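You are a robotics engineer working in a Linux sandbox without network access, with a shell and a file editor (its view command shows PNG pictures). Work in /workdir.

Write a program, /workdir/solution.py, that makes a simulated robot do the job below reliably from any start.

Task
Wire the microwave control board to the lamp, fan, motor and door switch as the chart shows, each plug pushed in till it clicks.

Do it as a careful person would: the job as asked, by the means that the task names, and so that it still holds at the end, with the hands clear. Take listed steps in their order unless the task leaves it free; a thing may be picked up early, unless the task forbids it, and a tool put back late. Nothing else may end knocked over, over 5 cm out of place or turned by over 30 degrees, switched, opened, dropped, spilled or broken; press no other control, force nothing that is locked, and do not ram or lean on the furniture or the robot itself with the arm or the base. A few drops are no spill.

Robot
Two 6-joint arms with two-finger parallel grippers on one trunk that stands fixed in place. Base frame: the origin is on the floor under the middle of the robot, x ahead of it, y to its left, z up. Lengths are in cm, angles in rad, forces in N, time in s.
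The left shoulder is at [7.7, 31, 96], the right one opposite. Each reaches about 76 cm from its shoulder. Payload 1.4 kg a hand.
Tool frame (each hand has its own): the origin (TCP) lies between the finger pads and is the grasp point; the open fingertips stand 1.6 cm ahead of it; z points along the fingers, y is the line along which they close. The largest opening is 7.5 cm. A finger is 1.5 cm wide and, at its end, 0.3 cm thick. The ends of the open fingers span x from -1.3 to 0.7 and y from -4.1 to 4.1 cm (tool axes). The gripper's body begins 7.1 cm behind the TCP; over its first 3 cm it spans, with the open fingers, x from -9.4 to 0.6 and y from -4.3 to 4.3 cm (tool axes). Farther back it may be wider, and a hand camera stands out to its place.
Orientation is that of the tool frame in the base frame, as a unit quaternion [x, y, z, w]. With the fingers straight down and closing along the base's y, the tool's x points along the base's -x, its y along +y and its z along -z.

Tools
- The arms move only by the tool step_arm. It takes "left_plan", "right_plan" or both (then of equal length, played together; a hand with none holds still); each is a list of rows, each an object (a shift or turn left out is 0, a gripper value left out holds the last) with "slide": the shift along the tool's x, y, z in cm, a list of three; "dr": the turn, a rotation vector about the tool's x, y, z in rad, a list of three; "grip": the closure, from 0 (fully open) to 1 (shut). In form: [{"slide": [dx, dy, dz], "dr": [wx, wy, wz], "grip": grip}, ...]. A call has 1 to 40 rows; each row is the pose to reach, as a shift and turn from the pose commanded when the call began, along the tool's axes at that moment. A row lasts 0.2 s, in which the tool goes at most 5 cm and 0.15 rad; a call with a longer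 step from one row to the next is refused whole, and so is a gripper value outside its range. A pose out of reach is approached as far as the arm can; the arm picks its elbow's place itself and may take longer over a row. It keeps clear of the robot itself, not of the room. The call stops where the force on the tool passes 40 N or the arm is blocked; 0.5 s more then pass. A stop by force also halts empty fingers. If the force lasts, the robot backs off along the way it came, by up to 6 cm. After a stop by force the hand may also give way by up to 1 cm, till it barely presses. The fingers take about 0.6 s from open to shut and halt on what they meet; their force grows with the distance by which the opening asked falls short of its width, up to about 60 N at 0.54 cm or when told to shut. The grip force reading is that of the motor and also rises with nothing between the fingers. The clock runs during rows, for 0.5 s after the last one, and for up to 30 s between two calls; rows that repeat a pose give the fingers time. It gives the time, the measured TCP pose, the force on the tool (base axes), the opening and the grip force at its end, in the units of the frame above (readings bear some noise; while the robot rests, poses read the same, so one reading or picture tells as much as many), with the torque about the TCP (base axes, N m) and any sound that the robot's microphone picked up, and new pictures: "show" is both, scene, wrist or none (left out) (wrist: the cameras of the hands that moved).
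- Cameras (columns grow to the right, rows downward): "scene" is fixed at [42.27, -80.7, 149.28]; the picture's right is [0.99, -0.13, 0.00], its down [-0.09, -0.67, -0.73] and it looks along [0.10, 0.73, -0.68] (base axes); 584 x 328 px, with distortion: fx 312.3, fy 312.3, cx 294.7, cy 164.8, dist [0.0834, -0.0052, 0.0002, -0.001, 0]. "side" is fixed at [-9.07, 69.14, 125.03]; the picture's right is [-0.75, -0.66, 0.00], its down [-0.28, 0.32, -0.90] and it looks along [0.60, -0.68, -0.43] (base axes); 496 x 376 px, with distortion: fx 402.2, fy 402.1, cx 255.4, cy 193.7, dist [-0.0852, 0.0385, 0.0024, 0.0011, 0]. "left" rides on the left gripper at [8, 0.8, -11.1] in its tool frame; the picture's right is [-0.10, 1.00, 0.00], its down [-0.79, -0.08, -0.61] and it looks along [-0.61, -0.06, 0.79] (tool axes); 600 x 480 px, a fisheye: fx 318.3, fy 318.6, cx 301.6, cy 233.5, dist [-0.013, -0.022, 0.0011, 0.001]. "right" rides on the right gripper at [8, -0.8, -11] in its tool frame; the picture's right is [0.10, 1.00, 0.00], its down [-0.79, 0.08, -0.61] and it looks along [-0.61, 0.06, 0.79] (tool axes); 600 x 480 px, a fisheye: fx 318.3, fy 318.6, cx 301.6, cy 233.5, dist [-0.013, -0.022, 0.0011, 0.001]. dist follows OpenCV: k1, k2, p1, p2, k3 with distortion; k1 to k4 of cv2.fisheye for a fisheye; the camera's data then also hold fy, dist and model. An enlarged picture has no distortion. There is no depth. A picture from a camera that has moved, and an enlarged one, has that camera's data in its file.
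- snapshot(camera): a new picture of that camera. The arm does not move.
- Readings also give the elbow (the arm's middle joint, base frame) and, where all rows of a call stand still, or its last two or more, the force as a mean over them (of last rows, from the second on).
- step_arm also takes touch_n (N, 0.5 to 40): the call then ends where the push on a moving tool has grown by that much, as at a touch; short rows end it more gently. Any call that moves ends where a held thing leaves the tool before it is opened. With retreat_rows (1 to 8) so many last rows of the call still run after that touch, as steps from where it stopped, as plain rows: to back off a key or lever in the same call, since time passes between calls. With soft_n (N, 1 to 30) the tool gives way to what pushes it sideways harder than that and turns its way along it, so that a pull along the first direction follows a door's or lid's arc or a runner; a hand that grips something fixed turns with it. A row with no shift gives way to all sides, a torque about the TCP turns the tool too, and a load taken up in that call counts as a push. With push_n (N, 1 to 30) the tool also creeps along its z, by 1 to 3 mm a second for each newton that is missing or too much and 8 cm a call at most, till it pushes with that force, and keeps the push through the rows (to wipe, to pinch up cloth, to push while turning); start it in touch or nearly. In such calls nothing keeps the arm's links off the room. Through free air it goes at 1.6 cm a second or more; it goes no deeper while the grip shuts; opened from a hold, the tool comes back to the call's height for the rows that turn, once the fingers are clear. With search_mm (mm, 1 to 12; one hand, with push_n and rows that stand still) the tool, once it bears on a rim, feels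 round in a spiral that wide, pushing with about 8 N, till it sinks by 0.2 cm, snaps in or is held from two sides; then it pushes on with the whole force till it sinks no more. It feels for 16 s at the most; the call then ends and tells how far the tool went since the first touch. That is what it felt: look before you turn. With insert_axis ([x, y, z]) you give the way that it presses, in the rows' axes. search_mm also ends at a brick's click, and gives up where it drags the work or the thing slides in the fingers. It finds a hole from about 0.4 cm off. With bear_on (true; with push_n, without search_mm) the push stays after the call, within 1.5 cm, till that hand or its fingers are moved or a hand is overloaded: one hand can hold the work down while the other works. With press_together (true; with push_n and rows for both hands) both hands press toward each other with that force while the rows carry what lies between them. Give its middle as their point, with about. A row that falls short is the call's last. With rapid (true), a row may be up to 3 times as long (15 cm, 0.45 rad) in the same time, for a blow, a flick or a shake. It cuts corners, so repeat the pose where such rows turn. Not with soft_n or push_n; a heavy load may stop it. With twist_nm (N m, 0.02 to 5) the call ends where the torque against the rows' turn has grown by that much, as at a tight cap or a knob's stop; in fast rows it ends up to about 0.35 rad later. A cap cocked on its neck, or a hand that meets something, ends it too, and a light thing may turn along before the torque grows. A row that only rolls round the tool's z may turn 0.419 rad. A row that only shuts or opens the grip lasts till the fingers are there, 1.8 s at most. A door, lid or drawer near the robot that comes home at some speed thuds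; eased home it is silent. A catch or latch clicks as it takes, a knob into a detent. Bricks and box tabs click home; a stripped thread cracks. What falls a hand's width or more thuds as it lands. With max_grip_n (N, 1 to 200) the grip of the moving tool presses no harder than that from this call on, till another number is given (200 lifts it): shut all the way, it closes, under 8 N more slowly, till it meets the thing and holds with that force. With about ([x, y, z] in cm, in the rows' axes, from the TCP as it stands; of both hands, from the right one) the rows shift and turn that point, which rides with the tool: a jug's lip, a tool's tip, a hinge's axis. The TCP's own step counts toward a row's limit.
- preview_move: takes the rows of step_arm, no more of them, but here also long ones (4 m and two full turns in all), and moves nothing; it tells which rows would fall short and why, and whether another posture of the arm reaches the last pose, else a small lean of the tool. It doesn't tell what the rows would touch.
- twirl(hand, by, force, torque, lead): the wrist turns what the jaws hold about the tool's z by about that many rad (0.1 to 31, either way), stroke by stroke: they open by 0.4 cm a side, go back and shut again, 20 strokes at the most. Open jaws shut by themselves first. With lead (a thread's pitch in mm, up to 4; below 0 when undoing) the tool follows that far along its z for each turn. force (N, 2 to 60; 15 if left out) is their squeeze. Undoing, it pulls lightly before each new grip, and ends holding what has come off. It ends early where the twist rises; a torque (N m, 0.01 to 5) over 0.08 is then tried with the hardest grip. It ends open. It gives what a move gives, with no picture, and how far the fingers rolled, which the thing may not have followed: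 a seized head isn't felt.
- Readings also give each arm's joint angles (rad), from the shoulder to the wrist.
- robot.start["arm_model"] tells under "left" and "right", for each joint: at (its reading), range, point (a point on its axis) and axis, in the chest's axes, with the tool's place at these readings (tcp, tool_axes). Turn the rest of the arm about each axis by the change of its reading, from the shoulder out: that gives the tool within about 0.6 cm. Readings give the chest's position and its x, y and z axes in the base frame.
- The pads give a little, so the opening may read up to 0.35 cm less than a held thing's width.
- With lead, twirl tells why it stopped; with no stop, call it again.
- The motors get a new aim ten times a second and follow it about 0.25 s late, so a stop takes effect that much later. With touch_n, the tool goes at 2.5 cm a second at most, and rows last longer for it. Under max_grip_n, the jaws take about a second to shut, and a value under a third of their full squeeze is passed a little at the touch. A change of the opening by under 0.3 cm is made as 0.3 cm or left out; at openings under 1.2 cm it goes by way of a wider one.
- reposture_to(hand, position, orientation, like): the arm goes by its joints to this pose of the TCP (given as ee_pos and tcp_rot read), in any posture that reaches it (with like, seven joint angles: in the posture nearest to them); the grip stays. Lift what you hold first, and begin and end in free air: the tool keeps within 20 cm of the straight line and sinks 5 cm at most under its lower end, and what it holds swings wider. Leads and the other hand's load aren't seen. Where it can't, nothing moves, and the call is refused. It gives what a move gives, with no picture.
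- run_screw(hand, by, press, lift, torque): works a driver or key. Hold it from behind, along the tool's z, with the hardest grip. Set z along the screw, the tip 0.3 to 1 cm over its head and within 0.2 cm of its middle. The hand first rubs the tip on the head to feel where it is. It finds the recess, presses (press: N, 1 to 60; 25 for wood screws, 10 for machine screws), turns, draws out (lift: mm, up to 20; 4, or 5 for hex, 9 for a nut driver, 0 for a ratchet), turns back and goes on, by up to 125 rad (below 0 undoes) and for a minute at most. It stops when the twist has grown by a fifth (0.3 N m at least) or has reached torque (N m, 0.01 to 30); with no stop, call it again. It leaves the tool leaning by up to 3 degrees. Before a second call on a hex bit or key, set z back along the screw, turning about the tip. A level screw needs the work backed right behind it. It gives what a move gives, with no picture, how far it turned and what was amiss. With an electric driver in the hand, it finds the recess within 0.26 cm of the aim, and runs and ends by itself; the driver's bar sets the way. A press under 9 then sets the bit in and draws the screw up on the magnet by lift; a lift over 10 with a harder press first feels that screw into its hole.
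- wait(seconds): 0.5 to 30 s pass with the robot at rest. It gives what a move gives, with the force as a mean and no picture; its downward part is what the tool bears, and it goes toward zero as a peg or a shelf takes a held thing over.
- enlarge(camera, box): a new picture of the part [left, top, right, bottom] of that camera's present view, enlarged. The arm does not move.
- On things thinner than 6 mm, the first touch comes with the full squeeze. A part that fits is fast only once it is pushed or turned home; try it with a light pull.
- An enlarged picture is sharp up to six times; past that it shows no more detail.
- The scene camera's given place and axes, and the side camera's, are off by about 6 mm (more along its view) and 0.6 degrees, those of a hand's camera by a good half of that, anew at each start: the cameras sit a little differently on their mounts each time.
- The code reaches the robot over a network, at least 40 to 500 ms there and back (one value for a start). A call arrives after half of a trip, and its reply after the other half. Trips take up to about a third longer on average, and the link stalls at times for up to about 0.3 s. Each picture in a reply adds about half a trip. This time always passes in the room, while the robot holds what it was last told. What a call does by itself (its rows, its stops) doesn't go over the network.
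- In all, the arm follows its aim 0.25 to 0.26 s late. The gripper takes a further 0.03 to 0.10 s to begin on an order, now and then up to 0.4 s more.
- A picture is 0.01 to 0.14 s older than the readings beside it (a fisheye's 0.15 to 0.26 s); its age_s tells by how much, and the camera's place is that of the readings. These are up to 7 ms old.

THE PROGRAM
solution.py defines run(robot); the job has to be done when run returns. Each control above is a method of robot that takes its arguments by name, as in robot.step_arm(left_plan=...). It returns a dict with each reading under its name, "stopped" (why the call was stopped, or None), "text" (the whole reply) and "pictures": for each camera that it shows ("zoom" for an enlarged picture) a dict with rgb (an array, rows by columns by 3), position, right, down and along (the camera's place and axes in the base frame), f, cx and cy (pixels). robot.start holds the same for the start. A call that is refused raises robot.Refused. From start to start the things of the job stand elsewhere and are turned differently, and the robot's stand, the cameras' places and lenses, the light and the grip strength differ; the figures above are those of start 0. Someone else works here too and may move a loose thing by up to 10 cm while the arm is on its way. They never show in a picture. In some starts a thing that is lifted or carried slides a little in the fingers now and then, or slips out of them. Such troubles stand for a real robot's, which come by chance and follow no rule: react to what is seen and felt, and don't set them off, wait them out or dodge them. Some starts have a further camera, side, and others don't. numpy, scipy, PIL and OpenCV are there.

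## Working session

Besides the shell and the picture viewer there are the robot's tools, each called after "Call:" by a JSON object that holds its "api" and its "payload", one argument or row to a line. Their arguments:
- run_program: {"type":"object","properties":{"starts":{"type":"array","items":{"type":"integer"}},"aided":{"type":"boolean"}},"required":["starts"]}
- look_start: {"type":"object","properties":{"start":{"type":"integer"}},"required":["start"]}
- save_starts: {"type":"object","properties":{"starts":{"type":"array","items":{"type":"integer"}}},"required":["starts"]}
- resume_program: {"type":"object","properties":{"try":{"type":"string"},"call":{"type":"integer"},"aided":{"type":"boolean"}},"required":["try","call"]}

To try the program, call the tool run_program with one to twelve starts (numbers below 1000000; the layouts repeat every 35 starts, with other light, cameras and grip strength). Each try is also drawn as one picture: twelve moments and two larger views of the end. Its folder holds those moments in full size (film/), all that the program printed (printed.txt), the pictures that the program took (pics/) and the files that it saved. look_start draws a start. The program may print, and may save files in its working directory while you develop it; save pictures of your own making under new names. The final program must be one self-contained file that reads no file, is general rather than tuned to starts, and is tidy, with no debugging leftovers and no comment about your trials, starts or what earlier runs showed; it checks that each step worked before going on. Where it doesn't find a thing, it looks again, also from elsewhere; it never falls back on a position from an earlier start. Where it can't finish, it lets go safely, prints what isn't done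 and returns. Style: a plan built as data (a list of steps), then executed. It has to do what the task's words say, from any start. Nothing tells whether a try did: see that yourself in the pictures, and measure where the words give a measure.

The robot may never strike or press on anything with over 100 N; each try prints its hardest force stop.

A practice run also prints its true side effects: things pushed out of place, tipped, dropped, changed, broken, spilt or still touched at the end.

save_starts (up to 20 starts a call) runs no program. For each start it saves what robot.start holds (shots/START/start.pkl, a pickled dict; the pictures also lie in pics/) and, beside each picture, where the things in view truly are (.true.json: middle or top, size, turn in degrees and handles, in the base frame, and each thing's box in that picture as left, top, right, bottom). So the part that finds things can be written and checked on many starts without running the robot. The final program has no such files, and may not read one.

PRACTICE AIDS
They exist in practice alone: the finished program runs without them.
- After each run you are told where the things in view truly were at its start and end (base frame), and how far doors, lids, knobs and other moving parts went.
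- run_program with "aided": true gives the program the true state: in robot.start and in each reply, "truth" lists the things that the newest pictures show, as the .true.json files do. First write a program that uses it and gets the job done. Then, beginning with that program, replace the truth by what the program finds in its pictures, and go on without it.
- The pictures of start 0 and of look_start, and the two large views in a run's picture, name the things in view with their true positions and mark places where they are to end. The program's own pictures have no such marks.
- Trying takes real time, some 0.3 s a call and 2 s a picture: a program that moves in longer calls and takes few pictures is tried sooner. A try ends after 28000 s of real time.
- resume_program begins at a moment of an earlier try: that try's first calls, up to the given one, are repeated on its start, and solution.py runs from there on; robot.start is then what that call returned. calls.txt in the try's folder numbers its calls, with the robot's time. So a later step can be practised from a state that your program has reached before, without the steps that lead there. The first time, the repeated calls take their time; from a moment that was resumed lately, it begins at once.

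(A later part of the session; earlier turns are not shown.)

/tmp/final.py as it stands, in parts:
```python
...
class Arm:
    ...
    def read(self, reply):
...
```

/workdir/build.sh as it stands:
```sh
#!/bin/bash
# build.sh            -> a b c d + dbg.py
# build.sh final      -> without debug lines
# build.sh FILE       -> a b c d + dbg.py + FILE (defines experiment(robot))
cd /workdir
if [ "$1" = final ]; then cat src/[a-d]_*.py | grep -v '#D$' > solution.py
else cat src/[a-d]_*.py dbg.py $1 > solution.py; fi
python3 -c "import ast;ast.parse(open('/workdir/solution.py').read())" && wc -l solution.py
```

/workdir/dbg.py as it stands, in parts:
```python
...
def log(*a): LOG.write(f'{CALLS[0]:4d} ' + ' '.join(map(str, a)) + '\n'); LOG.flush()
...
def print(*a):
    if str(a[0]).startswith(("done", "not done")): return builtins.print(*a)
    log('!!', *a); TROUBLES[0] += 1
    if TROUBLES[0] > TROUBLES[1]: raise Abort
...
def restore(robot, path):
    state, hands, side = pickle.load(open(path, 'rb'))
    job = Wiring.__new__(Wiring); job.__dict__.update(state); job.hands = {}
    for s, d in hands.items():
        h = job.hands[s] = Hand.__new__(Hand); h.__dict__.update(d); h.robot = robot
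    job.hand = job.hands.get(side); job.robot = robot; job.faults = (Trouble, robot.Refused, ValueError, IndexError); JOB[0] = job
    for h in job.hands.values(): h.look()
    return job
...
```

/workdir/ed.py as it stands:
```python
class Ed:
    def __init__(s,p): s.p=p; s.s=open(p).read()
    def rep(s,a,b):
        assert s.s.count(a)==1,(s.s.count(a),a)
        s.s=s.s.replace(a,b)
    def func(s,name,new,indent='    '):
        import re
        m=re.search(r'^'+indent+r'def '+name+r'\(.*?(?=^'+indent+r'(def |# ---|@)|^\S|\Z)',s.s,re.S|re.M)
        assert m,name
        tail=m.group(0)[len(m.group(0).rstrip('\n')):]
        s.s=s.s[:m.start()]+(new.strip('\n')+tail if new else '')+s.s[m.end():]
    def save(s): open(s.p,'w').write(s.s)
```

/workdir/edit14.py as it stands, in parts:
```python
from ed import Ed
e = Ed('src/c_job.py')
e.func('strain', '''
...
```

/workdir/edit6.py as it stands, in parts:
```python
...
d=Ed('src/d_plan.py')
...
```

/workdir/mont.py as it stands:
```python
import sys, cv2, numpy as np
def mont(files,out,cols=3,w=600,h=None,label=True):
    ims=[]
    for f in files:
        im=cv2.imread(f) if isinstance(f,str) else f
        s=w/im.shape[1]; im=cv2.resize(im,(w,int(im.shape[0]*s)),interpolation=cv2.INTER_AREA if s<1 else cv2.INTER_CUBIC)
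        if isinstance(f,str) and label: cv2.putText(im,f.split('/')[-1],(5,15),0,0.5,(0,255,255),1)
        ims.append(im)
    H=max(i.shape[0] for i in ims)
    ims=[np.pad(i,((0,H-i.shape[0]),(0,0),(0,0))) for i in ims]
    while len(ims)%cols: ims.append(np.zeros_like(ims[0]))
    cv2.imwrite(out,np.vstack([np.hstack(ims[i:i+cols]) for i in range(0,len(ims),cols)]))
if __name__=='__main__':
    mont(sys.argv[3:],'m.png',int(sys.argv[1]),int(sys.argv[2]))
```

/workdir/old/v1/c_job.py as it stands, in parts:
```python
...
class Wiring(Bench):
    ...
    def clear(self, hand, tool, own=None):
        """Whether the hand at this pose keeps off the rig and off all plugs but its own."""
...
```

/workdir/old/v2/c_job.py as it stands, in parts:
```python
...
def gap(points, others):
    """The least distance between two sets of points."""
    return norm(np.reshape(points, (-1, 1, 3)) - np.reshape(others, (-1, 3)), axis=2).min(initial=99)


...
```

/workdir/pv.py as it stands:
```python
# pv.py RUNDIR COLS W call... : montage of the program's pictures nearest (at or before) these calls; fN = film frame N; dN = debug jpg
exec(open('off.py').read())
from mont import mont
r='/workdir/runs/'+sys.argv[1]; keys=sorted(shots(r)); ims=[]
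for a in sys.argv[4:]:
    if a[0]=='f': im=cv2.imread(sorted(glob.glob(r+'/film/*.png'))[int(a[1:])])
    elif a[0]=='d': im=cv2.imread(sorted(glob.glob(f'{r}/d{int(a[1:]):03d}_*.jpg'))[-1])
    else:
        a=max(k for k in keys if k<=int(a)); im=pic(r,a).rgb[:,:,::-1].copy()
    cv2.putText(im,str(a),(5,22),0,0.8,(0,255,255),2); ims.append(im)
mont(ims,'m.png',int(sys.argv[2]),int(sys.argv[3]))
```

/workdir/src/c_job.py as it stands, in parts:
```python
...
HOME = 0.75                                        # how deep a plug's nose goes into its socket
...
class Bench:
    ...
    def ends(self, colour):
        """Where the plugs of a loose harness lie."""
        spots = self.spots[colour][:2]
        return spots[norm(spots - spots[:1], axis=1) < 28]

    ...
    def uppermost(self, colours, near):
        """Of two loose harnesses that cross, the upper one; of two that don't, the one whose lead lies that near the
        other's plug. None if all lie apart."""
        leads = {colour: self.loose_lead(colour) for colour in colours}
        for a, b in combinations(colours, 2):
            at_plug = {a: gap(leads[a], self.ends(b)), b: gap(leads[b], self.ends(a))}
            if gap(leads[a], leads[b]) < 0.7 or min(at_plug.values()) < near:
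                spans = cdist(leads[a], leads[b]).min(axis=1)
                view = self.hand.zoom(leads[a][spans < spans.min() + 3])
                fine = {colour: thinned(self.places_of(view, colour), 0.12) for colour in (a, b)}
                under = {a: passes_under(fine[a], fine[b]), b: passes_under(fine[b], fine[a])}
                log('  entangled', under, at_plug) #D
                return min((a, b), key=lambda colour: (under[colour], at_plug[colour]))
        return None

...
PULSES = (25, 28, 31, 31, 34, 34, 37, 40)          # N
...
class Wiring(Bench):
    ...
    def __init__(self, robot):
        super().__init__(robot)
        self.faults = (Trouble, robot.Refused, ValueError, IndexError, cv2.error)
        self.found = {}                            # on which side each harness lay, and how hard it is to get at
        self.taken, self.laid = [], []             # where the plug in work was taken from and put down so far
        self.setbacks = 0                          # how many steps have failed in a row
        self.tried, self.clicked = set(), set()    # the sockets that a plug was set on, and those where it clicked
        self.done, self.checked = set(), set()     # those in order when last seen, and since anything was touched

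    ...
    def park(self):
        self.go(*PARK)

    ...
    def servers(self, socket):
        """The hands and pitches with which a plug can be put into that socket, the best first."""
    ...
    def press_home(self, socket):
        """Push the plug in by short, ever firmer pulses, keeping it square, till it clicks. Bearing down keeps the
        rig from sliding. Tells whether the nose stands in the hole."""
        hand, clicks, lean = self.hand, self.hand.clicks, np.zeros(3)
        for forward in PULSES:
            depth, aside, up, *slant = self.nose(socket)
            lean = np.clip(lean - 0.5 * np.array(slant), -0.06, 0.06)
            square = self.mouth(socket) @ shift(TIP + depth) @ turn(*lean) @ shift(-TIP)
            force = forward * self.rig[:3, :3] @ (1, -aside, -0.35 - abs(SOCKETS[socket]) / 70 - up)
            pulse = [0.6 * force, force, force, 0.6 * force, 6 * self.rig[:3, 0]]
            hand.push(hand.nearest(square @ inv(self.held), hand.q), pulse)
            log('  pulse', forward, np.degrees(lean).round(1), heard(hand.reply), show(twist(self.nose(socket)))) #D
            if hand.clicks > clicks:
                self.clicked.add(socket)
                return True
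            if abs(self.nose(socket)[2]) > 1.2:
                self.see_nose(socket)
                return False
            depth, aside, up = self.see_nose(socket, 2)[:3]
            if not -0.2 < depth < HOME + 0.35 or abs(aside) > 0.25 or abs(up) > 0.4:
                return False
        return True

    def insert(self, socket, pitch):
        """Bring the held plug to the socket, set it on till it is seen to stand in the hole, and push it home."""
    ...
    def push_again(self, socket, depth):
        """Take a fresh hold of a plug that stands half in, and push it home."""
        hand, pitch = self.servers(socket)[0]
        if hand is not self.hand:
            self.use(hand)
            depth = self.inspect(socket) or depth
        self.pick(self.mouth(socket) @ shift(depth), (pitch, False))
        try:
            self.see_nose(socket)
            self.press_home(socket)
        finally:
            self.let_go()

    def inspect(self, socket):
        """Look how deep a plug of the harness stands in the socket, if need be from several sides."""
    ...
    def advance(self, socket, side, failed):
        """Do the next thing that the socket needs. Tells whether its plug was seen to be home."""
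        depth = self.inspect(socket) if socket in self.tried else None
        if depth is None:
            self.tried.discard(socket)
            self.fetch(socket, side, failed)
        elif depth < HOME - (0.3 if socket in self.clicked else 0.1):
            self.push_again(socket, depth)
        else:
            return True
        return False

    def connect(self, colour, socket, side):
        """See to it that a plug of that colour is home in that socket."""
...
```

View /workdir/m.png

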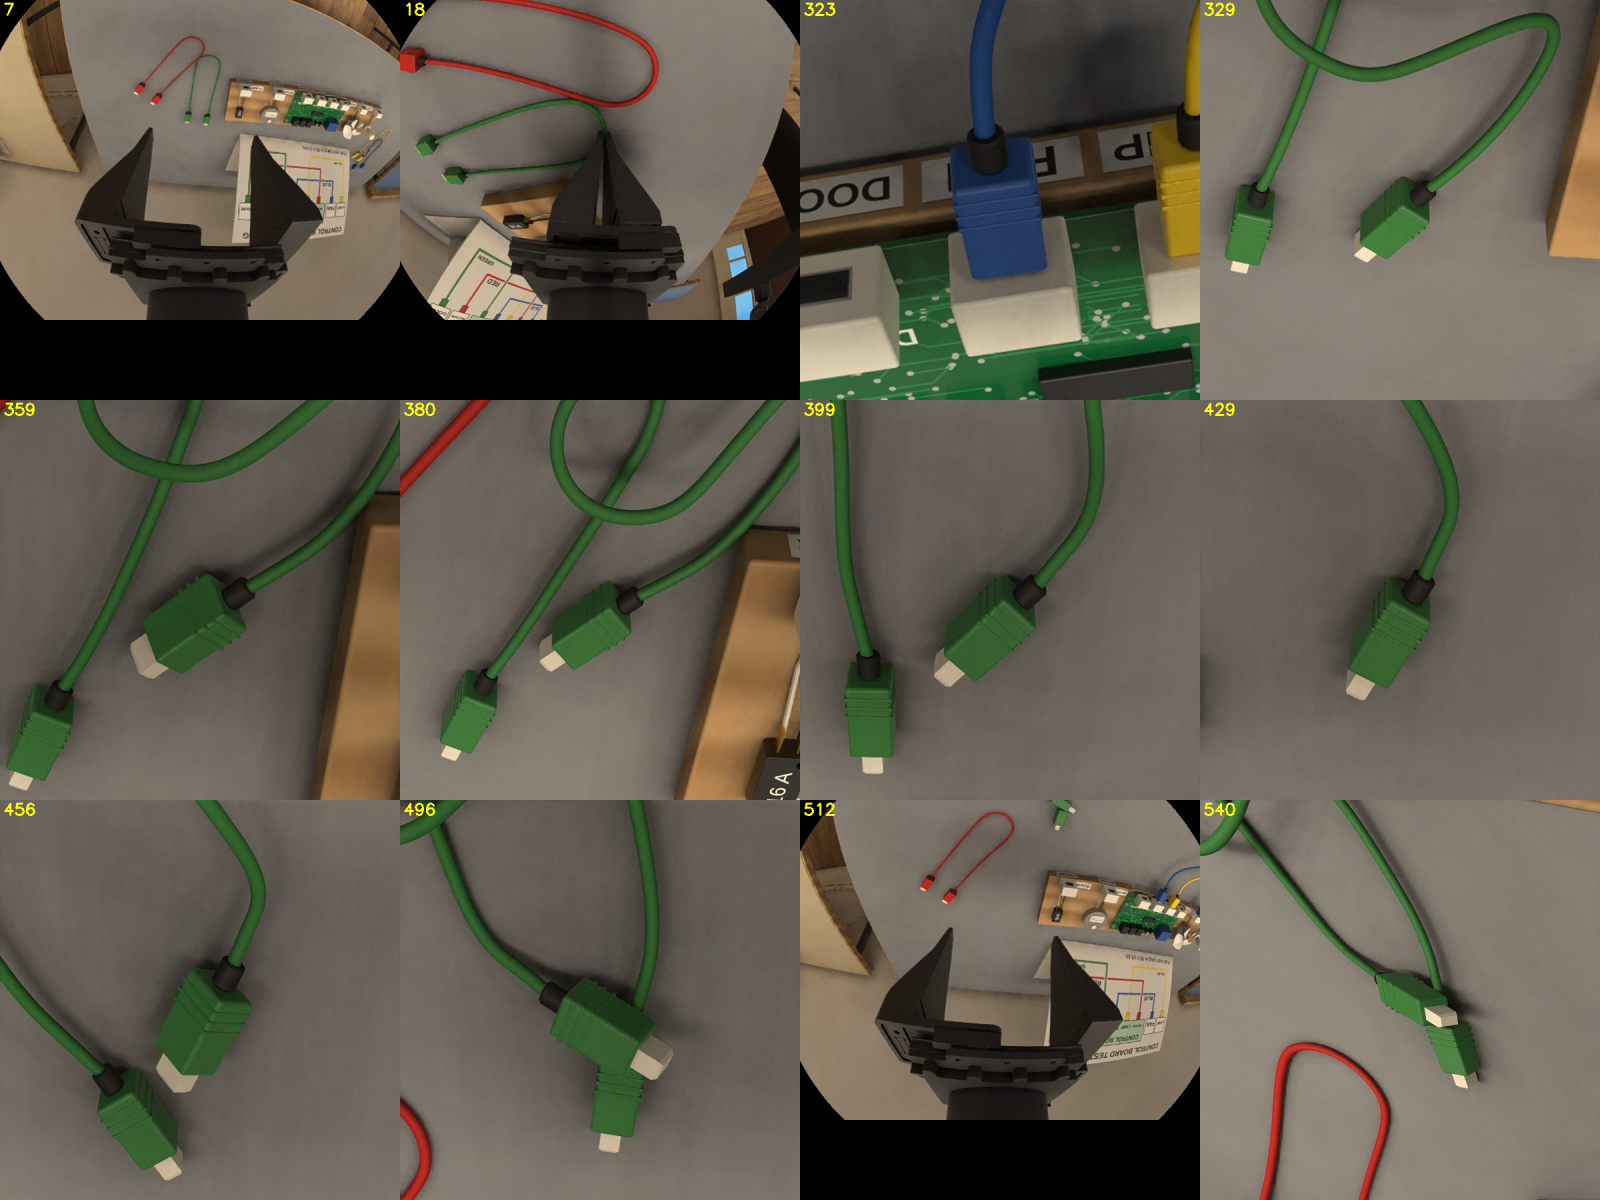

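```bash
cd /workdir && cat > t_ent.py <<'EOF'
import glob,re,collections
rows=collections.defaultdict(list)
for f in sorted(glob.glob('runs/0[3-9]*_start*/log.txt')):
    run=f.split('/')[1]; n=int(run.split('start')[1]); L=open(f).read().splitlines()
    if not any('mount' in l for l in L[:5]): continue
    for i,l in enumerate(L):
        if 'entangled' in l:
            cl=next((m for m in L[i+1:i+4] if ' clear ' in m),''); ho=next((m for m in L[i+1:i+5] if ' hoist ' in m),'')
            u=re.findall(r"'(\w)\w+': ([\d.]+|inf)",l)
            rows[n%35].append(f"{run[:3]}/{n}@{l.split()[0]} under {u[0][0]}{u[0][1]} {u[1][0]}{u[1][1]} plug {float(u[2][1]):.1f} {float(u[3][1]):.1f} {ho.split()[2] if ho else '-'} cost {cl.split()[-2] if cl else '-'}")
for k in sorted(rows):
    print('L',k); 
    for r in rows[k][-7:]: print('   ',r)
EOF
python3 t_ent.py; grep -n -A22 "^def passes_under" src/a_vision.py
```

```text
L 3
    035/108@32 under y1 b1 plug 1.3 5.3 yellow cost 37.72]
    035/108@49 under y0 b1 plug 1.5 4.3 yellow cost 45.58]
    035/108@71 under y0 b0 plug 1.2 2.3 - cost -
    036/143@8 under g0 r1 plug 1.2 8.3 green cost 31
    036/143@31 under y2 b0 plug 3.7 1.8 blue cost 84
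    039/213@8 under g0 r1 plug 1.3 8.1 green cost 31
    039/213@33 under y2 b0 plug 3.6 1.7 blue cost 83
L 6
    039/216@46 under g0 r0 plug 4.9 8.7 - cost -
    039/216@55 under y2 b0 plug 4.2 1.6 blue cost 40
    048/251@8 under g0 r0 plug 7.8 8.3 green cost 95
    048/251@33 under y2 b0 plug 4.2 1.9 blue cost 35
    067/321@8 under g0 r0 plug 7.6 8.4 green cost 96
    067/321@33 under y2 b0 plug 4.2 1.7 blue cost 38
    067/321@53 under y2 b0 plug 4.0 1.6 blue cost 39
L 8
    037/183@8 under g0 r0 plug 1.5 8.2 green cost 69
L 10
    036/150@8 under g1 r0 plug 4.3 1.1 red cost 47
    039/220@14 under g1 r0 plug 4.1 1.3 red cost 47
    067/325@8 under g1 r0 plug 4.3 1.2 red cost 47
L 13
    035/118@34 under g0 r1 plug 8.5 2.2 green cost -26.89]
    036/153@34 under g0 r1 plug 8.8 2.0 green cost 67
    039/223@34 under g0 r1 plug 8.8 2.0 green cost 67
    048/258@54 under g0 r1 plug 8.6 2.1 green cost 68
    067/328@34 under g0 r1 plug 8.9 2.1 green cost 67
L 14
    035/119@8 under g1 r0 plug 1.3 4.7 red cost -31.37]
    035/119@24 under g1 r0 plug 1.3 5.2 red cost -39.98]
    036/154@8 under g1 r0 plug 1.3 4.8 red cost 35
    039/224@8 under g1 r0 plug 1.3 4.6 red cost 85
    067/329@8 under g1 r0 plug 1.3 4.4 red cost 93
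L 15
    048/260@59 under g1 r1 plug 1.4 1.3 - cost -
    048/260@68 under y0 b1 plug 8.4 1.5 yellow cost 93
    067/330@10 under g1 r1 plug 5.8 5.3 red cost 29
    067/330@25 under g1 r1 plug 5.3 5.6 green cost 36
    067/330@40 under g1 r1 plug 2.6 1.6 red cost 32
    067/330@55 under g1 r2 plug 1.2 1.5 green cost 46
    067/330@78 under y0 b0 plug 8.1 1.5 blue cost 38
L 16
    034/16@25 under g0 r4 plug 1.5 4.2 green cost -
    036/156@8 under g0 r4 plug 1.5 4.9 green cost 126
    039/226@8 under g0 r4 plug 1.6 4.7 green cost 128
    048/261@8 under g0 r4 plug 1.6 4.5 green cost 127
L 19
    036/159@8 under g0 r0 plug 1.7 6.8 green cost 64
    051/299@8 under g0 r0 plug 1.6 6.6 green cost 61
    067/334@8 under g0 r0 plug 1.7 6.6 green cost 70
L 21
    038/196@8 under g0 r0 plug 6.4 1.4 red cost 27
    048/266@8 under g0 r0 plug 6.2 1.1 red cost 28
L 22
    035/127@8 under g0 r0 plug 4.7 1.9 red cost -46.11]
    038/197@8 under g0 r0 plug 5.0 2.1 red cost 40
    039/232@8 under g0 r0 plug 5.3 2.0 red cost 39
    048/267@8 under g0 r0 plug 4.9 2.0 red cost 43
L 24
    048/269@64 under y1 b1 plug 6.0 6.3 yellow cost 63
    048/269@79 under y1 b1 plug 6.3 5.6 blue cost 26
    067/339@8 under g0 r2 plug 1.6 4.7 green cost 66
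    067/339@33 under y1 b1 plug 10.6 4.3 blue cost 27
    067/339@49 under y1 b1 plug 5.4 6.0 yellow cost 23
    067/339@64 under y1 b1 plug 5.8 5.8 blue cost 27
    067/339@79 under y1 b1 plug 2.5 4.1 yellow cost 32
L 25
    035/130@8 under g0 r0 plug 13.1 1.3 red cost -33.98]
    035/130@26 under g0 r0 plug 4.2 1.5 red cost -38.03]
    035/130@110 under y0 b0 plug 10.9 1.6 - cost -
    036/165@8 under g0 r0 plug 13.8 1.2 red cost 30
    039/235@8 under g0 r0 plug 13.7 1.4 red cost 30
    051/305@8 under g0 r0 plug 13.5 1.2 red cost 34
    067/340@8 under g0 r0 plug 13.6 1.3 red cost 30
L 26
    036/166@8 under g1 r2 plug 1.5 5.1 green cost 57
    051/306@8 under g1 r2 plug 1.6 5.6 green cost 58
    067/341@8 under g1 r2 plug 1.6 5.2 green cost 84
L 27
    035/132@8 under g2 r0 plug 4.9 1.8 red cost -47.24]
    036/167@8 under g2 r0 plug 4.8 1.8 red cost 34
    036/167@33 under y0 b0 plug 10.1 2.2 blue cost 26
    039/237@8 under g2 r0 plug 5.3 1.7 red cost 34
    048/272@8 under g2 r0 plug 5.1 1.9 red cost 33
L 30
    034/30@27 under g0 r0 plug 9.9 1.5 red cost -
    038/205@8 under g0 r0 plug 9.9 1.4 red cost 31
    051/310@8 under g0 r0 plug 9.7 1.5 red cost 31
L 32
    034/32@21 under y0 b0 plug 10.1 2.2 blue cost -
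    034/32@40 under y0 b0 plug 6.4 2.7 blue cost -
    034/32@58 under y0 b0 plug 5.7 1.9 blue cost -
    035/137@84 under y0 b0 plug 10.0 2.1 blue cost 24.96]
    038/207@82 under y0 b0 plug 10.0 2.1 blue cost 28
    051/312@86 under y0 b0 plug 10.1 2.2 blue cost 29
L 33
    035/138@81 under y0 b0 plug 15.1 1.9 blue cost 43.09]
    038/208@80 under y0 b0 plug 14.9 2.2 blue cost 29
    051/313@79 under y0 b0 plug 14.7 2.2 blue cost 29
L 34
    035/139@8 under g0 r0 plug 2.2 10.4 green cost -28.9]
    035/139@25 under g0 r0 plug 1.4 1.7 green cost -29.59]
    035/139@41 under g0 r2 plug 1.7 1.5 - cost -
371:def passes_under(points, others):
372-    """How often a lead is cut off from view by another."""
373-    tree = minimum_spanning_tree(cdist(points, points)).tocoo()
374-    return sum(0.33 < length < 1.2 and gap((points[i] + points[j]) / 2, others) < 0.2
375-               for i, j, length in zip(tree.row, tree.col, tree.data))
376-
377-
378-def thin_stretches(places):
379-    """From the places of a lead's pixels, level poses along its straight stretches, about a centimetre apart."""
380-    places, stretches = thinned(places, 0.08), []
381-    for seed in thinned(places, 1.0):
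382-        near = places[norm(places - seed, axis=1) < 1.5]
383-        if len(near) > 12:
384-            sizes, axes = np.linalg.eigh(np.cov(near.T))
385-            if sizes[2] > 0.65 ** 2 and sizes[1] < 0.27 ** 2:
386-                stretches.append(level(*near.mean(axis=0), np.arctan2(axes[1, 2], axes[0, 2])))
387-    return stretches
388-
389-
390-def plug_marks(view, T, colour):
391-    """How well a plug at T in the camera has its colour on the body, a pale nose and a dark boot (0 to 1)."""
392-    model, eye = PLUGS[colour], inv(T)[:3, 3]
393-    grid = np.stack(np.meshgrid(np.arange(-2.15, 1.6, 0.1), (-0.2, 0, 0.2), (-0.15, 0.15)), axis=-1).reshape(-1, 3)
```

```bash
cd /workdir && cat > t_cant.py <<'EOF'
import glob,re,numpy as np
allv=[]; odd=[]
for f in sorted(glob.glob('runs/0[3-9]*_start*/log.txt')):
    run=f.split('/')[1]; L=open(f).read().splitlines()
    if int(run[:3])<36 or not any('mount' in l for l in L[:5]): continue
    hist={}
    for l in L:
        m=re.match(r'\s*(\d+)\s+socket (\d) (-?[\d.]+) (-?[\d.]+) painted ([\d.]+) merit ([\d.]+)',l)
        if m: hist.setdefault(int(m[2]),[]).append((int(m[1]),float(m[3]),float(m[4]),float(m[6])))
    for s,h in hist.items():
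        allv.append(h[-1][1:3])
        if h[-1][1]<0.68 or abs(h[-1][2])>0.11: odd.append((run,s,h))
a=np.array(allv); print(len(a), np.percentile(a[:,0],[0,1,2,5,10,25,50,75,100]).round(2), np.percentile(abs(a[:,1]),[50,75,90,95,98,99,100]).round(2))
for o in odd: print(*o)
EOF
python3 t_cant.py
```

```text
656 [0.49 0.69 0.71 0.74 0.77 0.79 0.81 0.83 1.05] [0.02 0.03 0.05 0.07 0.11 0.13 0.26]
036_start167 0 [(303, 0.74, 0.01, 0.82), (550, 0.73, -0.13, 0.8)]
037_start176 4 [(248, 0.8, 0.11, 0.81), (442, 0.76, 0.12, 0.79)]
038_start203 7 [(83, 0.74, -0.02, 0.86), (520, 0.71, 0.13, 0.78)]
039_start224 5 [(187, 0.72, -0.12, 0.77), (482, 0.71, -0.13, 0.72)]
048_start260 1 [(864, 0.77, -0.01, 0.82), (913, 0.67, 0.13, 0.82)]
048_start273 5 [(104, 0.84, -0.09, 0.64), (749, 0.82, -0.13, 0.58)]
051_start305 2 [(261, 0.68, -0.06, 0.79), (534, 0.67, -0.13, 0.77)]
051_start306 7 [(192, 0.72, -0.04, 0.87), (510, 0.7, 0.15, 0.82)]
051_start314 4 [(453, 0.75, 0.13, 0.76), (486, 0.74, 0.13, 0.75)]
067_start321 4 [(323, 0.62, 0.08, 0.76), (1092, 0.49, 0.26, 0.63)]
067_start321 6 [(737, 0.82, -0.02, 0.8), (888, 0.83, -0.0, 0.8), (1112, 0.59, 0.17, 0.76)]
067_start329 7 [(135, 0.83, -0.0, 0.79), (675, 0.56, 0.14, 0.82)]
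067_start341 5 [(282, 0.64, -0.04, 0.86), (597, 0.66, -0.1, 0.72)]
```

```bash
cd /workdir && awk '$1>=100 && $1<=460' runs/067_start329/log.txt | grep -E "take|lay|place|!!|\*\*|====|hoist|drag|remote|crowded|clear|socket . " | cut -c1-170 | head -70; grep -E "socket . " runs/067_start329/log.txt | tail -9
```

```text
 101   crowded [ 58.41 -29.19   5.8 ] False False 2.07
 101  take insert right [ 58.07 -24.41   8.5 ] [-1.  0.] (0.44, False)
 135   socket 7 0.83 -0.0 painted 1.0 merit 0.79 0.85 
 135 ==== connect {'colour': 'green', 'socket': 5, 'side': 'right'} 224 cpu 9 00:57:57
 138  take insert right [ 58.29 -29.46   8.3 ] [-1.  0.] (0.44, False)
 182   socket 5 0.85 -0.08 painted 1.0 merit 0.74 0.83 
 184   remote red 30.6 False False
 184   clear [ 38.92 -38.73 -65.1 ] [ 36.  -36.  -83.7] 24 0.0
 184   hoist red [ 53.97 -52.82   9.2 ] [ -0.  -25.2  -0. ] 4
 203   remote red 27.3 False True
 203 ==== connect {'colour': 'red', 'socket': 6, 'side': 'right'} 326 cpu 12 01:00:56
 207   crowded [ 49.49 -35.51  17.5 ] True False 0.12
 207   crowded [ 55.61 -34.41  25.2 ] False False 2.12
 207  take insert right [ 49.49 -35.51  17.5 ] [1. 0.] (0.44, False)
 240   socket 6 0.78 0.01 painted 1.0 merit 0.69 0.78 
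 240 ==== connect {'colour': 'red', 'socket': 2, 'side': 'right'} 372 cpu 15 01:03:20
 243   crowded [ 50.39 -14.45 -58.8 ] True False 0.11
 243  take drag None [ 50.39 -14.45 -58.8 ] [39. 38.] None
 243   place [ 50.  -32.  -39.1] (-0.3, 0.3) 15.3 [array([ -2.07, -20.25, -45.8 ])]
 243   drag right [40.02 -6.34 -5.1 ] [-0.  -8.6 -0. ] to [ 36.14 -20.72 -39.1 ]
 255   dragged 0.0 [ 0.11 -0.04  0.1 ] [ 3.02  0.67 -1.64]
 262   crowded [ 49.78 -14.72 -46.8 ] True False 0.11
 262  take drag None [ 49.78 -14.72 -46.8 ] [60. 33.] None
 262   place [ 50.  -36.  -62.2] (-0.3, 0.3) 31.5 [array([ -2.25, -24.2 , -68.8 ])]
 262   drag right [  34.62  -10.88 -111.2 ] [ 13.5  -0.  179.5] to [ 39.6  -16.28 -62.2 ]
 272   dragged 0.14 [-0.05  0.09  0.13] [ 0.03 -0.46  1.82]
 279  take drag None [ 49.38 -14.4  -85.1 ] [22. 29.] None
 279   place [ 46.  -32.  -62.2] (-0.3, 0.3) 26.6 [array([ -5.78, -19.71, -68.8 ])]
 279   drag right [39.02 -8.04 12.5 ] [-0.  -8.6 -0. ] to [ 36.38 -13.73 -62.2 ]
 288   dragged 0.0 [-0.07 -0.19  0.1 ] [-0.54 -1.35  2.27]
 295   crowded [ 49.23 -14.67 -81.7 ] False True 0.11
 295  take drag None [ 49.23 -14.67 -81.7 ] [25. 39.] None
 295   place [ 46.  -28.  -39.5] (-0.3, 0.3) 21.3 [array([ -5.08, -15.62, -45.8 ])]
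 295   drag right [ 39.9  -14.62  12.4 ] [-0.  -8.6 -0. ] to [ 33.67 -17.82 -39.5 ]
 306 **  step_arm None heard: pop
 306   dragged 0.2 [ 0.13 -0.06  0.07] [ 3.28  0.41 -1.59]
 313  take drag None [ 48.53 -14.62 -72.4 ] [-0.  8.] None
 313   place [ 50.  -30.  -13.8] (-0.3, 0.3) 24.2 [array([ -1.27, -18.13, -20.1 ])]
 313   drag right [38.94 -9.99  4.4 ] [-0.  -8.6 -0. ] to [ 35.96 -26.54 -13.8 ]
 324   dragged 0.17 [-0.01  0.16 -0.  ] [ 2.91 -0.34 -1.61]
 331  take drag None [ 46.15 -20.17 -10.3 ] [ 0. 15.] None
 331   place [ 46.  -36.  -39.4] (-0.3, 0.3) 21.1 [array([ -6.1 , -23.71, -45.8 ])]
 331   drag right [ 38.3  -26.42  56.3 ] [-0.  -8.6 -0. ] to [ 37.8  -29.26 -39.4 ]
 341   dragged 0.14 [0.08 0.07 0.12] [ 3.19 -0.38 -1.86]
 348   crowded [ 46.25 -20.13 -15.3 ] False True 0.14
 348  take drag None [ 46.25 -20.13 -15.3 ] [-1.  0.] None
 348   place [ 44.  -30.  -13.4] (-0.3, 0.3) 23.5 [array([ -7.59, -17.47, -20.1 ])]
 348   drag right [ 36.96 -21.84  21.1 ] [-0.  -8.6 -0. ] to [ 33.35 -27.46 -13.4 ]
 357   dragged 0.14 [-0.02  0.16  0.07] [ 3.03 -0.45 -1.8 ]
 364  take insert right [ 43.5  -29.35 -24.5 ] [-0.  1.] (0.44, False)
 395   socket 2 0.8 -0.02 painted 1.0 merit 0.8 0.81 
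 398   remote blue 30.3 False True
 398 ==== connect {'colour': 'blue', 'socket': 1, 'side': 'left'} 640 cpu 28 01:11:34
 402   crowded [ 45.7   41.32 -36.1 ] False False 2.14
 402  take insert left [ 42.82  37.41 -36.3 ] [-0.  1.] (0.44, False)
 416 !! setback (advance): the plug has slid in the fingers
 417   place [44.  36.   7.6] (-0.3, 0.3) 32.3 []
 417   lay [44.  36.   7.6] 0.0
 435   crowded [44.29 40.34 -0.1 ] False False 1.13
 435  take insert left [43.18 36.07 13.8 ] [1. 1.] (0.52, False)
 630   socket 6 empty 0.0 
 672   socket 6 0.83 -0.0 painted 1.0 merit 0.79 0.79 
 675   socket 7 0.56 0.14 painted 1.0 merit 0.82 0.81 
 679   socket 0 0.79 -0.01 painted 1.0 merit 0.79 0.77 
 682   socket 1 0.81 -0.02 painted 1.0 merit 0.7 0.7 
 685   socket 2 0.79 -0.03 painted 1.0 merit 0.76 0.76 
 688   socket 3 0.81 0.01 painted 1.0 merit 0.73 0.82 
 691   socket 4 0.79 0.04 painted 1.0 merit 0.76 0.8 
 694   socket 5 0.77 -0.1 painted 1.0 merit 0.75 0.8 
```

```bash
cd /workdir && python3 - <<'EOF'
from ed import Ed
e=Ed('src/c_job.py')
e.rep('''            at_plug = {a: gap(leads[a], self.ends(b)), b: gap(leads[b], self.ends(a))}
            if gap(leads[a], leads[b]) < 0.7 or min(at_plug.values()) < near:''','''            at_plug = {a: gap(leads[a], self.ends(b)), b: gap(leads[b], self.ends(a))}
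            cramped = min(at_plug.values()) < near
            if cramped or gap(leads[a], leads[b]) < 0.7:''')
e.rep('''                return min((a, b), key=lambda colour: (under[colour], at_plug[colour]))
''','''                if cramped or any(under.values()):
                    return min((a, b), key=lambda colour: (under[colour], at_plug[colour]))
''')
e.rep('''        self.done, self.checked = set(), set() ''','''        self.pressed = []                          # the sockets whose plugs were pushed again, once for each time
        self.done, self.checked = set(), set() ''')
e.rep('''            if not -0.2 < depth < HOME + 0.35 or abs(aside) > 0.25 or abs(up) > 0.4:
                return False
''','''            if not -0.2 < depth < HOME + 0.35 or abs(aside) > 0.25 or abs(up) > 0.4:
                return False
            if socket in self.clicked and depth > HOME and forward > PULSES[1]:
                break
''')
e.rep('''        """Take a fresh hold of a plug that stands half in, and push it home."""
        hand, pitch = self.servers(socket)[0]
''','''        """Take a fresh hold of a plug that stands half in or askew, and push it home."""
        hand, pitch = self.servers(socket)[0]
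        self.pressed.append(socket)
''')
e.rep('''        """Do the next thing that the socket needs. Tells whether its plug was seen to be home."""
        depth = self.inspect(socket) if socket in self.tried else None
''','''        """Do the next thing that the socket needs. Tells whether its plug was seen to be home. One that has clicked and
        that its lead keeps drawing askew is given some leeway."""
        depth = self.inspect(socket) if socket in self.tried else None
        leeway = min(0.07 * self.pressed.count(socket), 0.2) * (socket in self.clicked)
''')
e.rep('''HOME - (0.3 if socket in self.clicked else 0.1):''','''HOME - 0.1 - leeway:''')
e.save()
EOF
python3 names.py | tail -2; ls runs/067_start329/*.pkl runs/067_start321/*.pkl | tail -40 | tr '\n' ' '
cat > exp.py <<'EOF'
BEDS = [('/workdir/runs/067_start329/state_672_connect.pkl', [('green', 7, 'right'), ('green', 5, 'right')]),
        ('/workdir/runs/067_start321/state_1112_connect.pkl', [('red', 6, 'right'), ('blue', 4, 'left'), ('red', 6, 'right')])]
def experiment(robot):
    t = robot.start['time_s']
    for path, todo in BEDS:
        run, call = os.path.dirname(path), int(os.path.basename(path).split('_')[1])
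        if abs(float(open(run + '/calls.txt').read().splitlines()[call - 1].split()[1]) - t) < 0.6:
            job = restore(robot, path); break
    job.pressed = []; MAXCALLS[0] = 200
    for colour, socket, side in todo:
        job.checked.clear()
        job.connect(colour, socket, side)
    job.park()
EOF
./build.sh exp.py
```

```text
attrs undefined set()
long lines [] lines 1717
runs/067_start321/state_1092_connect.pkl runs/067_start321/state_1095_connect.pkl runs/067_start321/state_1098_connect.pkl runs/067_start321/state_1102_connect.pkl runs/067_start321/state_1105_connect.pkl runs/067_start321/state_1109_connect.pkl runs/067_start321/state_1112_connect.pkl runs/067_start321/state_142_connect.pkl runs/067_start321/state_237_connect.pkl runs/067_start321/state_281_connect.pkl runs/067_start321/state_326_connect.pkl runs/067_start321/state_616_connect.pkl runs/067_start321/state_688_connect.pkl runs/067_start321/state_737_connect.pkl runs/067_start321/state_776_connect.pkl runs/067_start321/state_885_connect.pkl runs/067_start321/state_888_connect.pkl runs/067_start329/shots.pkl runs/067_start329/state_097_connect.pkl runs/067_start329/state_135_connect.pkl runs/067_start329/state_203_connect.pkl runs/067_start329/state_240_connect.pkl runs/067_start329/state_398_connect.pkl runs/067_start329/state_483_connect.pkl runs/067_start329/state_525_connect.pkl runs/067_start329/state_571_connect.pkl runs/067_start329/state_611_connect.pkl runs/067_start329/state_614_connect.pkl runs/067_start329/state_617_connect.pkl runs/067_start329/state_620_connect.pkl runs/067_start329/state_623_connect.pkl runs/067_start329/state_626_connect.pkl runs/067_start329/state_672_connect.pkl runs/067_start329/state_675_connect.pkl runs/067_start329/state_679_connect.pkl runs/067_start329/state_682_connect.pkl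 runs/067_start329/state_685_connect.pkl runs/067_start329/state_688_connect.pkl runs/067_start329/state_691_connect.pkl runs/067_start329/state_694_connect.pkl 1850 solution.py
```

Call:
{"api": "resume_program", "payload": {
  "try": "067_start321",
  "call": 1112
}}

```text
start 321: the program ran to its end; ended at 2158 s after 201 calls; force stops 0; side effects: none; picture: runs/068_start321/film.png
truly, at the start (base frame, cm): yellow harness lead middle [59.8, 33.2, 74.2]; yellow harness plug middle [70.5, 31.9, 74.6], turned -110.0 degrees; yellow harness plug middle [68.8, 27.4, 74.6], turned -110.0 degrees; blue harness lead middle [65.7, 35.2, 74.5]; blue harness plug middle [75.4, 38.8, 74.6], turned -75.0 degrees; blue harness plug middle [76.6, 34.2, 74.6], turned -76.0 degrees; red harness lead middle [47.8, -38.5, 74.2]; red harness plug middle [57.7, -42.6, 74.6], turned -126.0 degrees; red harness plug middle [54.9, -46.5, 74.6], turned -126.0 degrees; green harness lead middle [52.3, -31.9, 74.2]; green harness plug middle [62.9, -29.8, 74.6], turned -91.0 degrees; green harness plug middle [62.7, -34.6, 74.6], turned -91.0 degrees
truly, at the end (base frame, cm): yellow harness lead middle [40.6, 4.8, 75.9]; yellow harness plug middle [49.9, -2.4, 77.5], turned -79.0 degrees; yellow harness plug middle [45.9, 15.7, 77.5], turned -75.0 degrees; blue harness lead middle [43.4, -2.8, 79.0]; blue harness plug middle [55.9, -7.2, 77.4], turned 83.0 degrees; blue harness plug middle [47.3, 8.3, 77.7], turned -73.0 degrees; red harness lead middle [47.0, -13.9, 75.6]; red harness plug middle [48.3, -23.9, 74.6], turned -12.0 degrees; red harness plug middle [53.2, -16.9, 77.5], turned 103.0 degrees; green harness lead middle [46.6,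 -16.2, 76.7]; green harness plug middle [51.5, -9.8, 77.5], turned -80.0 degrees; green harness plug middle [54.7, -24.2, 77.5], turned -81.0 degrees; test rig middle [56.8, -2.8, 77.6], turned -77.0 degrees; wiring chart middle [76.3, 1.3, 87.3], turned -90.0 degrees
aborted
in 7 calls 201 troubles 4
```

```bash
cd /workdir; cut -c1-200 runs/068_*/log.txt
```

```text
   2 ==== connect ('red', 6, 'right') 0 cpu 1 02:17:03
   4   rig [54.03 -3.    3.1 ] 0.74 0.74 [-0.09 -0.89] 0.24
   5   socket 6 0.59 0.16 painted 1.0 merit 0.75 0.77 
   8   down 4 [ 48.12 -16.13  -4.1 ] [ 0. -3.] miss [ 0.15  0.2  -4.3   0.    0.   -7.1 ] 0.79 0
  10   down 1.2 [ 48.06 -15.91  -3.8 ] [ 1. -3.] miss [-0.03  0.26 -1.06 -0.1  -0.1   0.  ] 0.81 0
  12   down 0 [ 48.   -15.94  -4.1 ] [ 0. -2.] miss [-0.05  0.04  0.09 -0.2  -0.1  -0.3 ] 0.8 0
  13   gripped 1.41
  14   rig [53.96 -2.79  3.2 ] 0.82 0.82 [-0.46 -0.84] 0.36
  15   nose None [ 0.45 -0.06 -1.54  1.3  23.8  -6.4 ] 0.45 0.78 0.62/0.90 held [-0.05 -0.75 24.  ] 
  16 **  step_arm None heard: pop, pop
  16   pulse 25 [-0.6 -3.4  3.2] heard: pop, pop [  5.01  -0.19   5.45   1.1  -14.1    0.5 ]
  17   no rig 0.35 0.35
  20 !! setback (advance): the rig is out of sight
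  22   rig [57.63 -3.56  9.8 ] 0.63 0.63 [-0.04 -1.17] 0.15
  23   socket 6 empty 0.0 
  25   rig [57.15 -3.83 10.6 ] 0.56 0.56 [0.37 0.35] 0.89
  26   spot [ 44.98 -18.88  74.66] 0.83 [ 44.96 -19.29  74.77  -4.1    0.5  -91.9 ]
  26   crowded [ 45.02 -19.27 -91.9 ] True False 0.04
  26  take lift right [ 45.02 -19.27 -91.9 ] [-3. -2.] (0.15, False)
  29   down 4 [ 45.29 -19.14 -90.5 ] [0. 0.] miss [-0.15  0.33 -3.63 -0.   -0.    1.4 ] 0.81 0
  31   down 1.2 [ 45.34 -19.05 -90.5 ] [-2.  1.] miss [-0.15  0.13 -1.2  -0.1   0.    0.1 ] 0.76 0
  33   down 0 [ 45.37 -18.95 -90.7 ] [-1.  0.] miss [-0.11  0.06  0.15  0.    0.   -0.3 ] 0.73 0
  34   gripped 1.4
  34   place [ 42.  -22.  -35.3] (-0.3, 0.3) 27.6 [array([-10.91, -20.78, -45.8 ])]
  34   lay [ 42.  -22.  -35.3] 0.0
  42   rig [57.8  -3.43 10.5 ] 0.7 0.7 [ 0.1  -1.72] 0.04
  43   spot [ 45.44 -22.7   74.66] 0.91 [ 44.74 -22.62  74.96  -4.2   -0.1  177.  ]
  43  take move right [ 44.96 -22.62 177.  ] [-0.  3.] (0.44, True)
  46   down 4 [ 44.99 -22.28 178.1 ] [-3.  1.] miss [-0.12 -0.25 -4.    0.    0.2   0.8 ] 0.63 0
  48   down 1.2 [ 44.87 -22.2  175.8 ] [-1. 17.] miss [ 0.05 -0.19 -1.3   0.3  17.2  -2.  ] 0.71 0
  55 !! setback (advance): the plug isn't where it was
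  60   rig [58.41 -3.39 10.1 ] 0.73 0.73 [ 0.18 -1.51] 0.19
  61   spot [ 45.9  -22.48  74.66] 0.93 [ 45.35 -22.4   74.6  -21.     7.2  175.2 ]
  61  take move right [ 45.33 -22.43 177.1 ] [ 4. 14.] (0.52, True)
  67   down 4 [ 45.02 -22.23 175.9 ] [-1. 16.] miss [ 0.26 -0.45 -3.85 -1.5   1.3  -1.  ] 0.57 3
  71   down 1.2 [ 44.94 -22.28 175.9 ] [-1. 16.] miss [-0.1   0.05 -1.15 -0.1   0.5   0.1 ] 0.57 2
  75 !! setback (advance): the plug isn't where it was
  80   rig [57.   -3.84 10.4 ] 0.56 0.56 [0.63 0.52] 0.81
  81   spot [ 45.07 -23.01  74.66] 0.95 [ 44.   -22.93  74.96 -15.2    2.6  175.5 ]
  81  take drag None [ 44.15 -22.91 176.3 ] [ 1. 10.] None
  81   place [ 38.  -18.  -35.4] (-0.3, 0.3) 31.7 [array([-13.93, -16.18, -45.8 ])]
  81   drag right [ 39.73 -19.59 -76.  ] [-0.  -8.6 -0. ] to [ 33.07 -14.5  -35.4 ]
  84   lead 3.5 [ 40.28 -19.57 -76.  ]
  91   lead 1.2 [ 41.06 -19.46 -76.  ]
  94   pinched -0.35 1.42 [-0.02 -0.49 -0.57] [-5.54 -1.61  9.59]
  95 !! setback (advance): the fingers caught more than the lead
 100   rig [58.76 -2.9  10.3 ] 0.73 0.73 [-0.26 -0.9 ] 0.6
 101   spot [ 46.37 -21.73  74.66] 0.87 [ 45.65 -22.18  75.13 -13.6  127.4  109.7 ]
 101  take drag None [ 45.81 -21.78 179.6 ] [-82.  15.] None
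 101   place [ 46.  -20.  -58.4] (-0.3, 0.3) 31.2 [array([ -8.3 , -20.24, -68.8 ])]
 101   drag right [  49.49  -20.44 -160.8 ] [ 13.5  -0.  179.5] to [ 43.98 -16.7  -58.4 ]
 104   lead 3.5 [  49.75  -21.25 -160.8 ]
 106   lead 1.2 [  49.89  -21.61 -160.8 ]
 109   pinched -0.35 0.23 [-0.15 -0.16 -0.42] [-1.35  0.21  6.22]
 111   dragged 0.23 [0.17 0.19 0.05] [ 0.71 -1.1   1.37]
 117   rig [57.88 -3.65 10.1 ] 0.66 0.66 [ 0.29 -1.98] -0.04
 118   spot [ 41.53 -21.63  74.66] 0.94 [ 41.89 -22.28  74.27   0.2    0.4  -73.1 ]
 118  take insert right [ 41.72 -22.26 -73.1 ] [-0.  0.] (0.44, False)
 121   down 4 [ 41.89 -22.34 -72.7 ] [2. 1.] miss [ 0.28  0.11 -4.23 -0.1  -0.3   0.5 ] 1.0 0
 124   down 1.2 [ 41.76 -22.28 -72.7 ] [1. 1.] miss [-0.08  0.14 -1.09  0.5   0.8  -0.7 ] 0.99 1
 130   down 0 [ 41.76 -22.29 -72.9 ] [2. 1.] miss [ 0.04 -0.04  0.1  -0.2   1.1  -0.5 ] 0.98 4
 131   gripped 1.4
 133   held [ 0.05  0.02  0.09 -0.    1.1  -0.  ] 1.4 0.70/0.79
 135   rig [57.71 -3.23 10.4 ] 0.76 0.76 [-0.53 -1.21] 0.31
 136   nose None [-4.54 -0.54  2.81 -1.9   2.2  -0.7 ] -4.54 0.78 0.77/0.95 held [0.08 0.07 2.3 ] 
 138   rig [57.69 -3.09 10.4 ] 0.74 0.74 [-0.69 -1.31] 0.33
 139   nose None [-1.63 -0.28 -0.2  -0.5   0.4  -0.2 ] -1.63 0.71 same held [0.08 0.07 2.3 ] 
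 143   rig [57.67 -3.02 10.3 ] 0.74 0.74 [-0.71 -1.17] 0.28
 144   nose None [-0.56 -0.14 -0.13 -0.1   0.1  -0.  ] -0.56 0.73 same held [0.08 0.07 2.3 ] 
 150  peck [0. 0.] 4 [-0.03  0.07 -0.02]
 152   nose 0 [-0.   -0.09 -0.02 -0.    0.1  -0.2 ] 0.04 0.79 same held [0.08 0.07 2.3 ] 
 153   pulse 25 [ 0.  -0.   0.1] heard: snap [ 0.91 -0.06  0.07  0.2  -1.4  -0.2 ]
 158   rig [57.64 -3.1  10.5 ] 0.75 0.75 [-0.1  -0.78] 0.25
 159   socket 6 0.81 -0.01 painted 1.0 merit 0.78 0.78 
 159 ==== connect ('blue', 4, 'left') 2091 cpu 16 02:22:00
 161   rig [57.19 -3.14 10.4 ] 0.77 0.77 [-0.19 -1.09] 0.15
 162   socket 4 0.44 0.25 painted 0.89 merit 0.85 0.8 
 166   down 4 [50.9  -5.94  0.2 ] [ 1. -4.] miss [  0.24   0.26  -4.16  -1.4   -0.9  -10.2 ] 0.76 1
 168   down 1.2 [50.79 -5.68  0.3 ] [ 1. -3.] miss [-0.03  0.3  -1.19 -0.1  -0.2  -0.  ] 0.77 0
 175   down 0 [50.79 -5.75  0.1 ] [ 1. -3.] miss [ 0.17 -0.06  0.22 -0.2  -0.2  -0.3 ] 0.83 4
 179   down 0 [50.78 -5.71  0.2 ] [ 1. -3.] miss [-0.06  0.03  0.03  0.1   0.5   0.2 ] 0.82 2
 180   gripped 1.4
 181   rig [57.15 -2.87 10.4 ] 0.88 0.88 [-0.3  -0.43] 0.13
 182   nose None [ 0.31 -0.01 -1.6   2.5  23.7  -9.5 ] 0.31 0.83 0.53/0.92 held [-0.13 -0.85 24.5 ] 
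 183 **  step_arm None heard: pop
 183   pulse 25 [-1.3 -3.4  3.4] heard: pop [  4.46  -0.24   5.83   1.1  -13.6    0.5 ]
 184   rig [57.44 -2.6  11.  ] 0.71 0.71 [-2.01 -1.02] 0.28
 185   nose None [  3.6   -0.47   6.86  -1.2  -22.7   -1.1 ] 3.6 0.75 0.33/1.00 held [-0.16 -0.1  15.5 ] 
 190   rig [57.22 -3.4  10.2 ] 0.64 0.64 [-0.46 -0.95] 0.19
 191   socket 4 empty 0.0 
 194   rig [57.34 -3.16 12.6 ] 0.64 0.64 [-1.07 -0.89] 0.69
 196   rig [56.87 -3.12 12.  ] 0.6 0.6 [-0.65 -1.38] 0.48
 198   rig [57.1  -2.46 12.6 ] 1.0 1.0 [-0.17 -1.11] 0.57
 200   rig [56.98 -3.11 12.1 ] 0.62 0.62 [-0.41 -0.69] 0.1
 201 END {0: 'yellow', 3: 'yellow', 1: 'blue', 2: 'red', 7: 'green', 5: 'green', 6: 'red'} 2158 cpu 18 02:23:04
```

```bash
cd /workdir && ls runs/068_start321/*.jpg | tr '\n' ' '; python3 mont.py 3 530 runs/068_start321/d015_sock.jpg runs/068_start321/d182_sock.jpg runs/068_start321/d152_sock.jpg; cp m.png m1.png; python3 pv.py 068_start321 3 530 12 14 15 179 181 182
```

```text
runs/068_start321/d005_seat.jpg runs/068_start321/d015_sock.jpg runs/068_start321/d046_plug.jpg runs/068_start321/d055_plug.jpg runs/068_start321/d067_plug.jpg runs/068_start321/d071_plug.jpg runs/068_start321/d075_plug.jpg runs/068_start321/d136_sock.jpg runs/068_start321/d139_sock.jpg runs/068_start321/d144_sock.jpg runs/068_start321/d152_sock.jpg runs/068_start321/d159_seat.jpg runs/068_start321/d162_seat.jpg runs/068_start321/d182_sock.jpg runs/068_start321/d185_sock.jpg Traceback (most recent call last):
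  File "/workdir/pv.py", line 9, in <module>
    a=max(k for k in keys if k<=int(a)); im=pic(r,a).rgb[:,:,::-1].copy()
                                            ~~~^^^^^
  File "<string>", line 11, in pic
FileNotFoundError: [Errno 2] No such file or directory: '/workdir/runs/068_start321/pics/000_scene.json'
```

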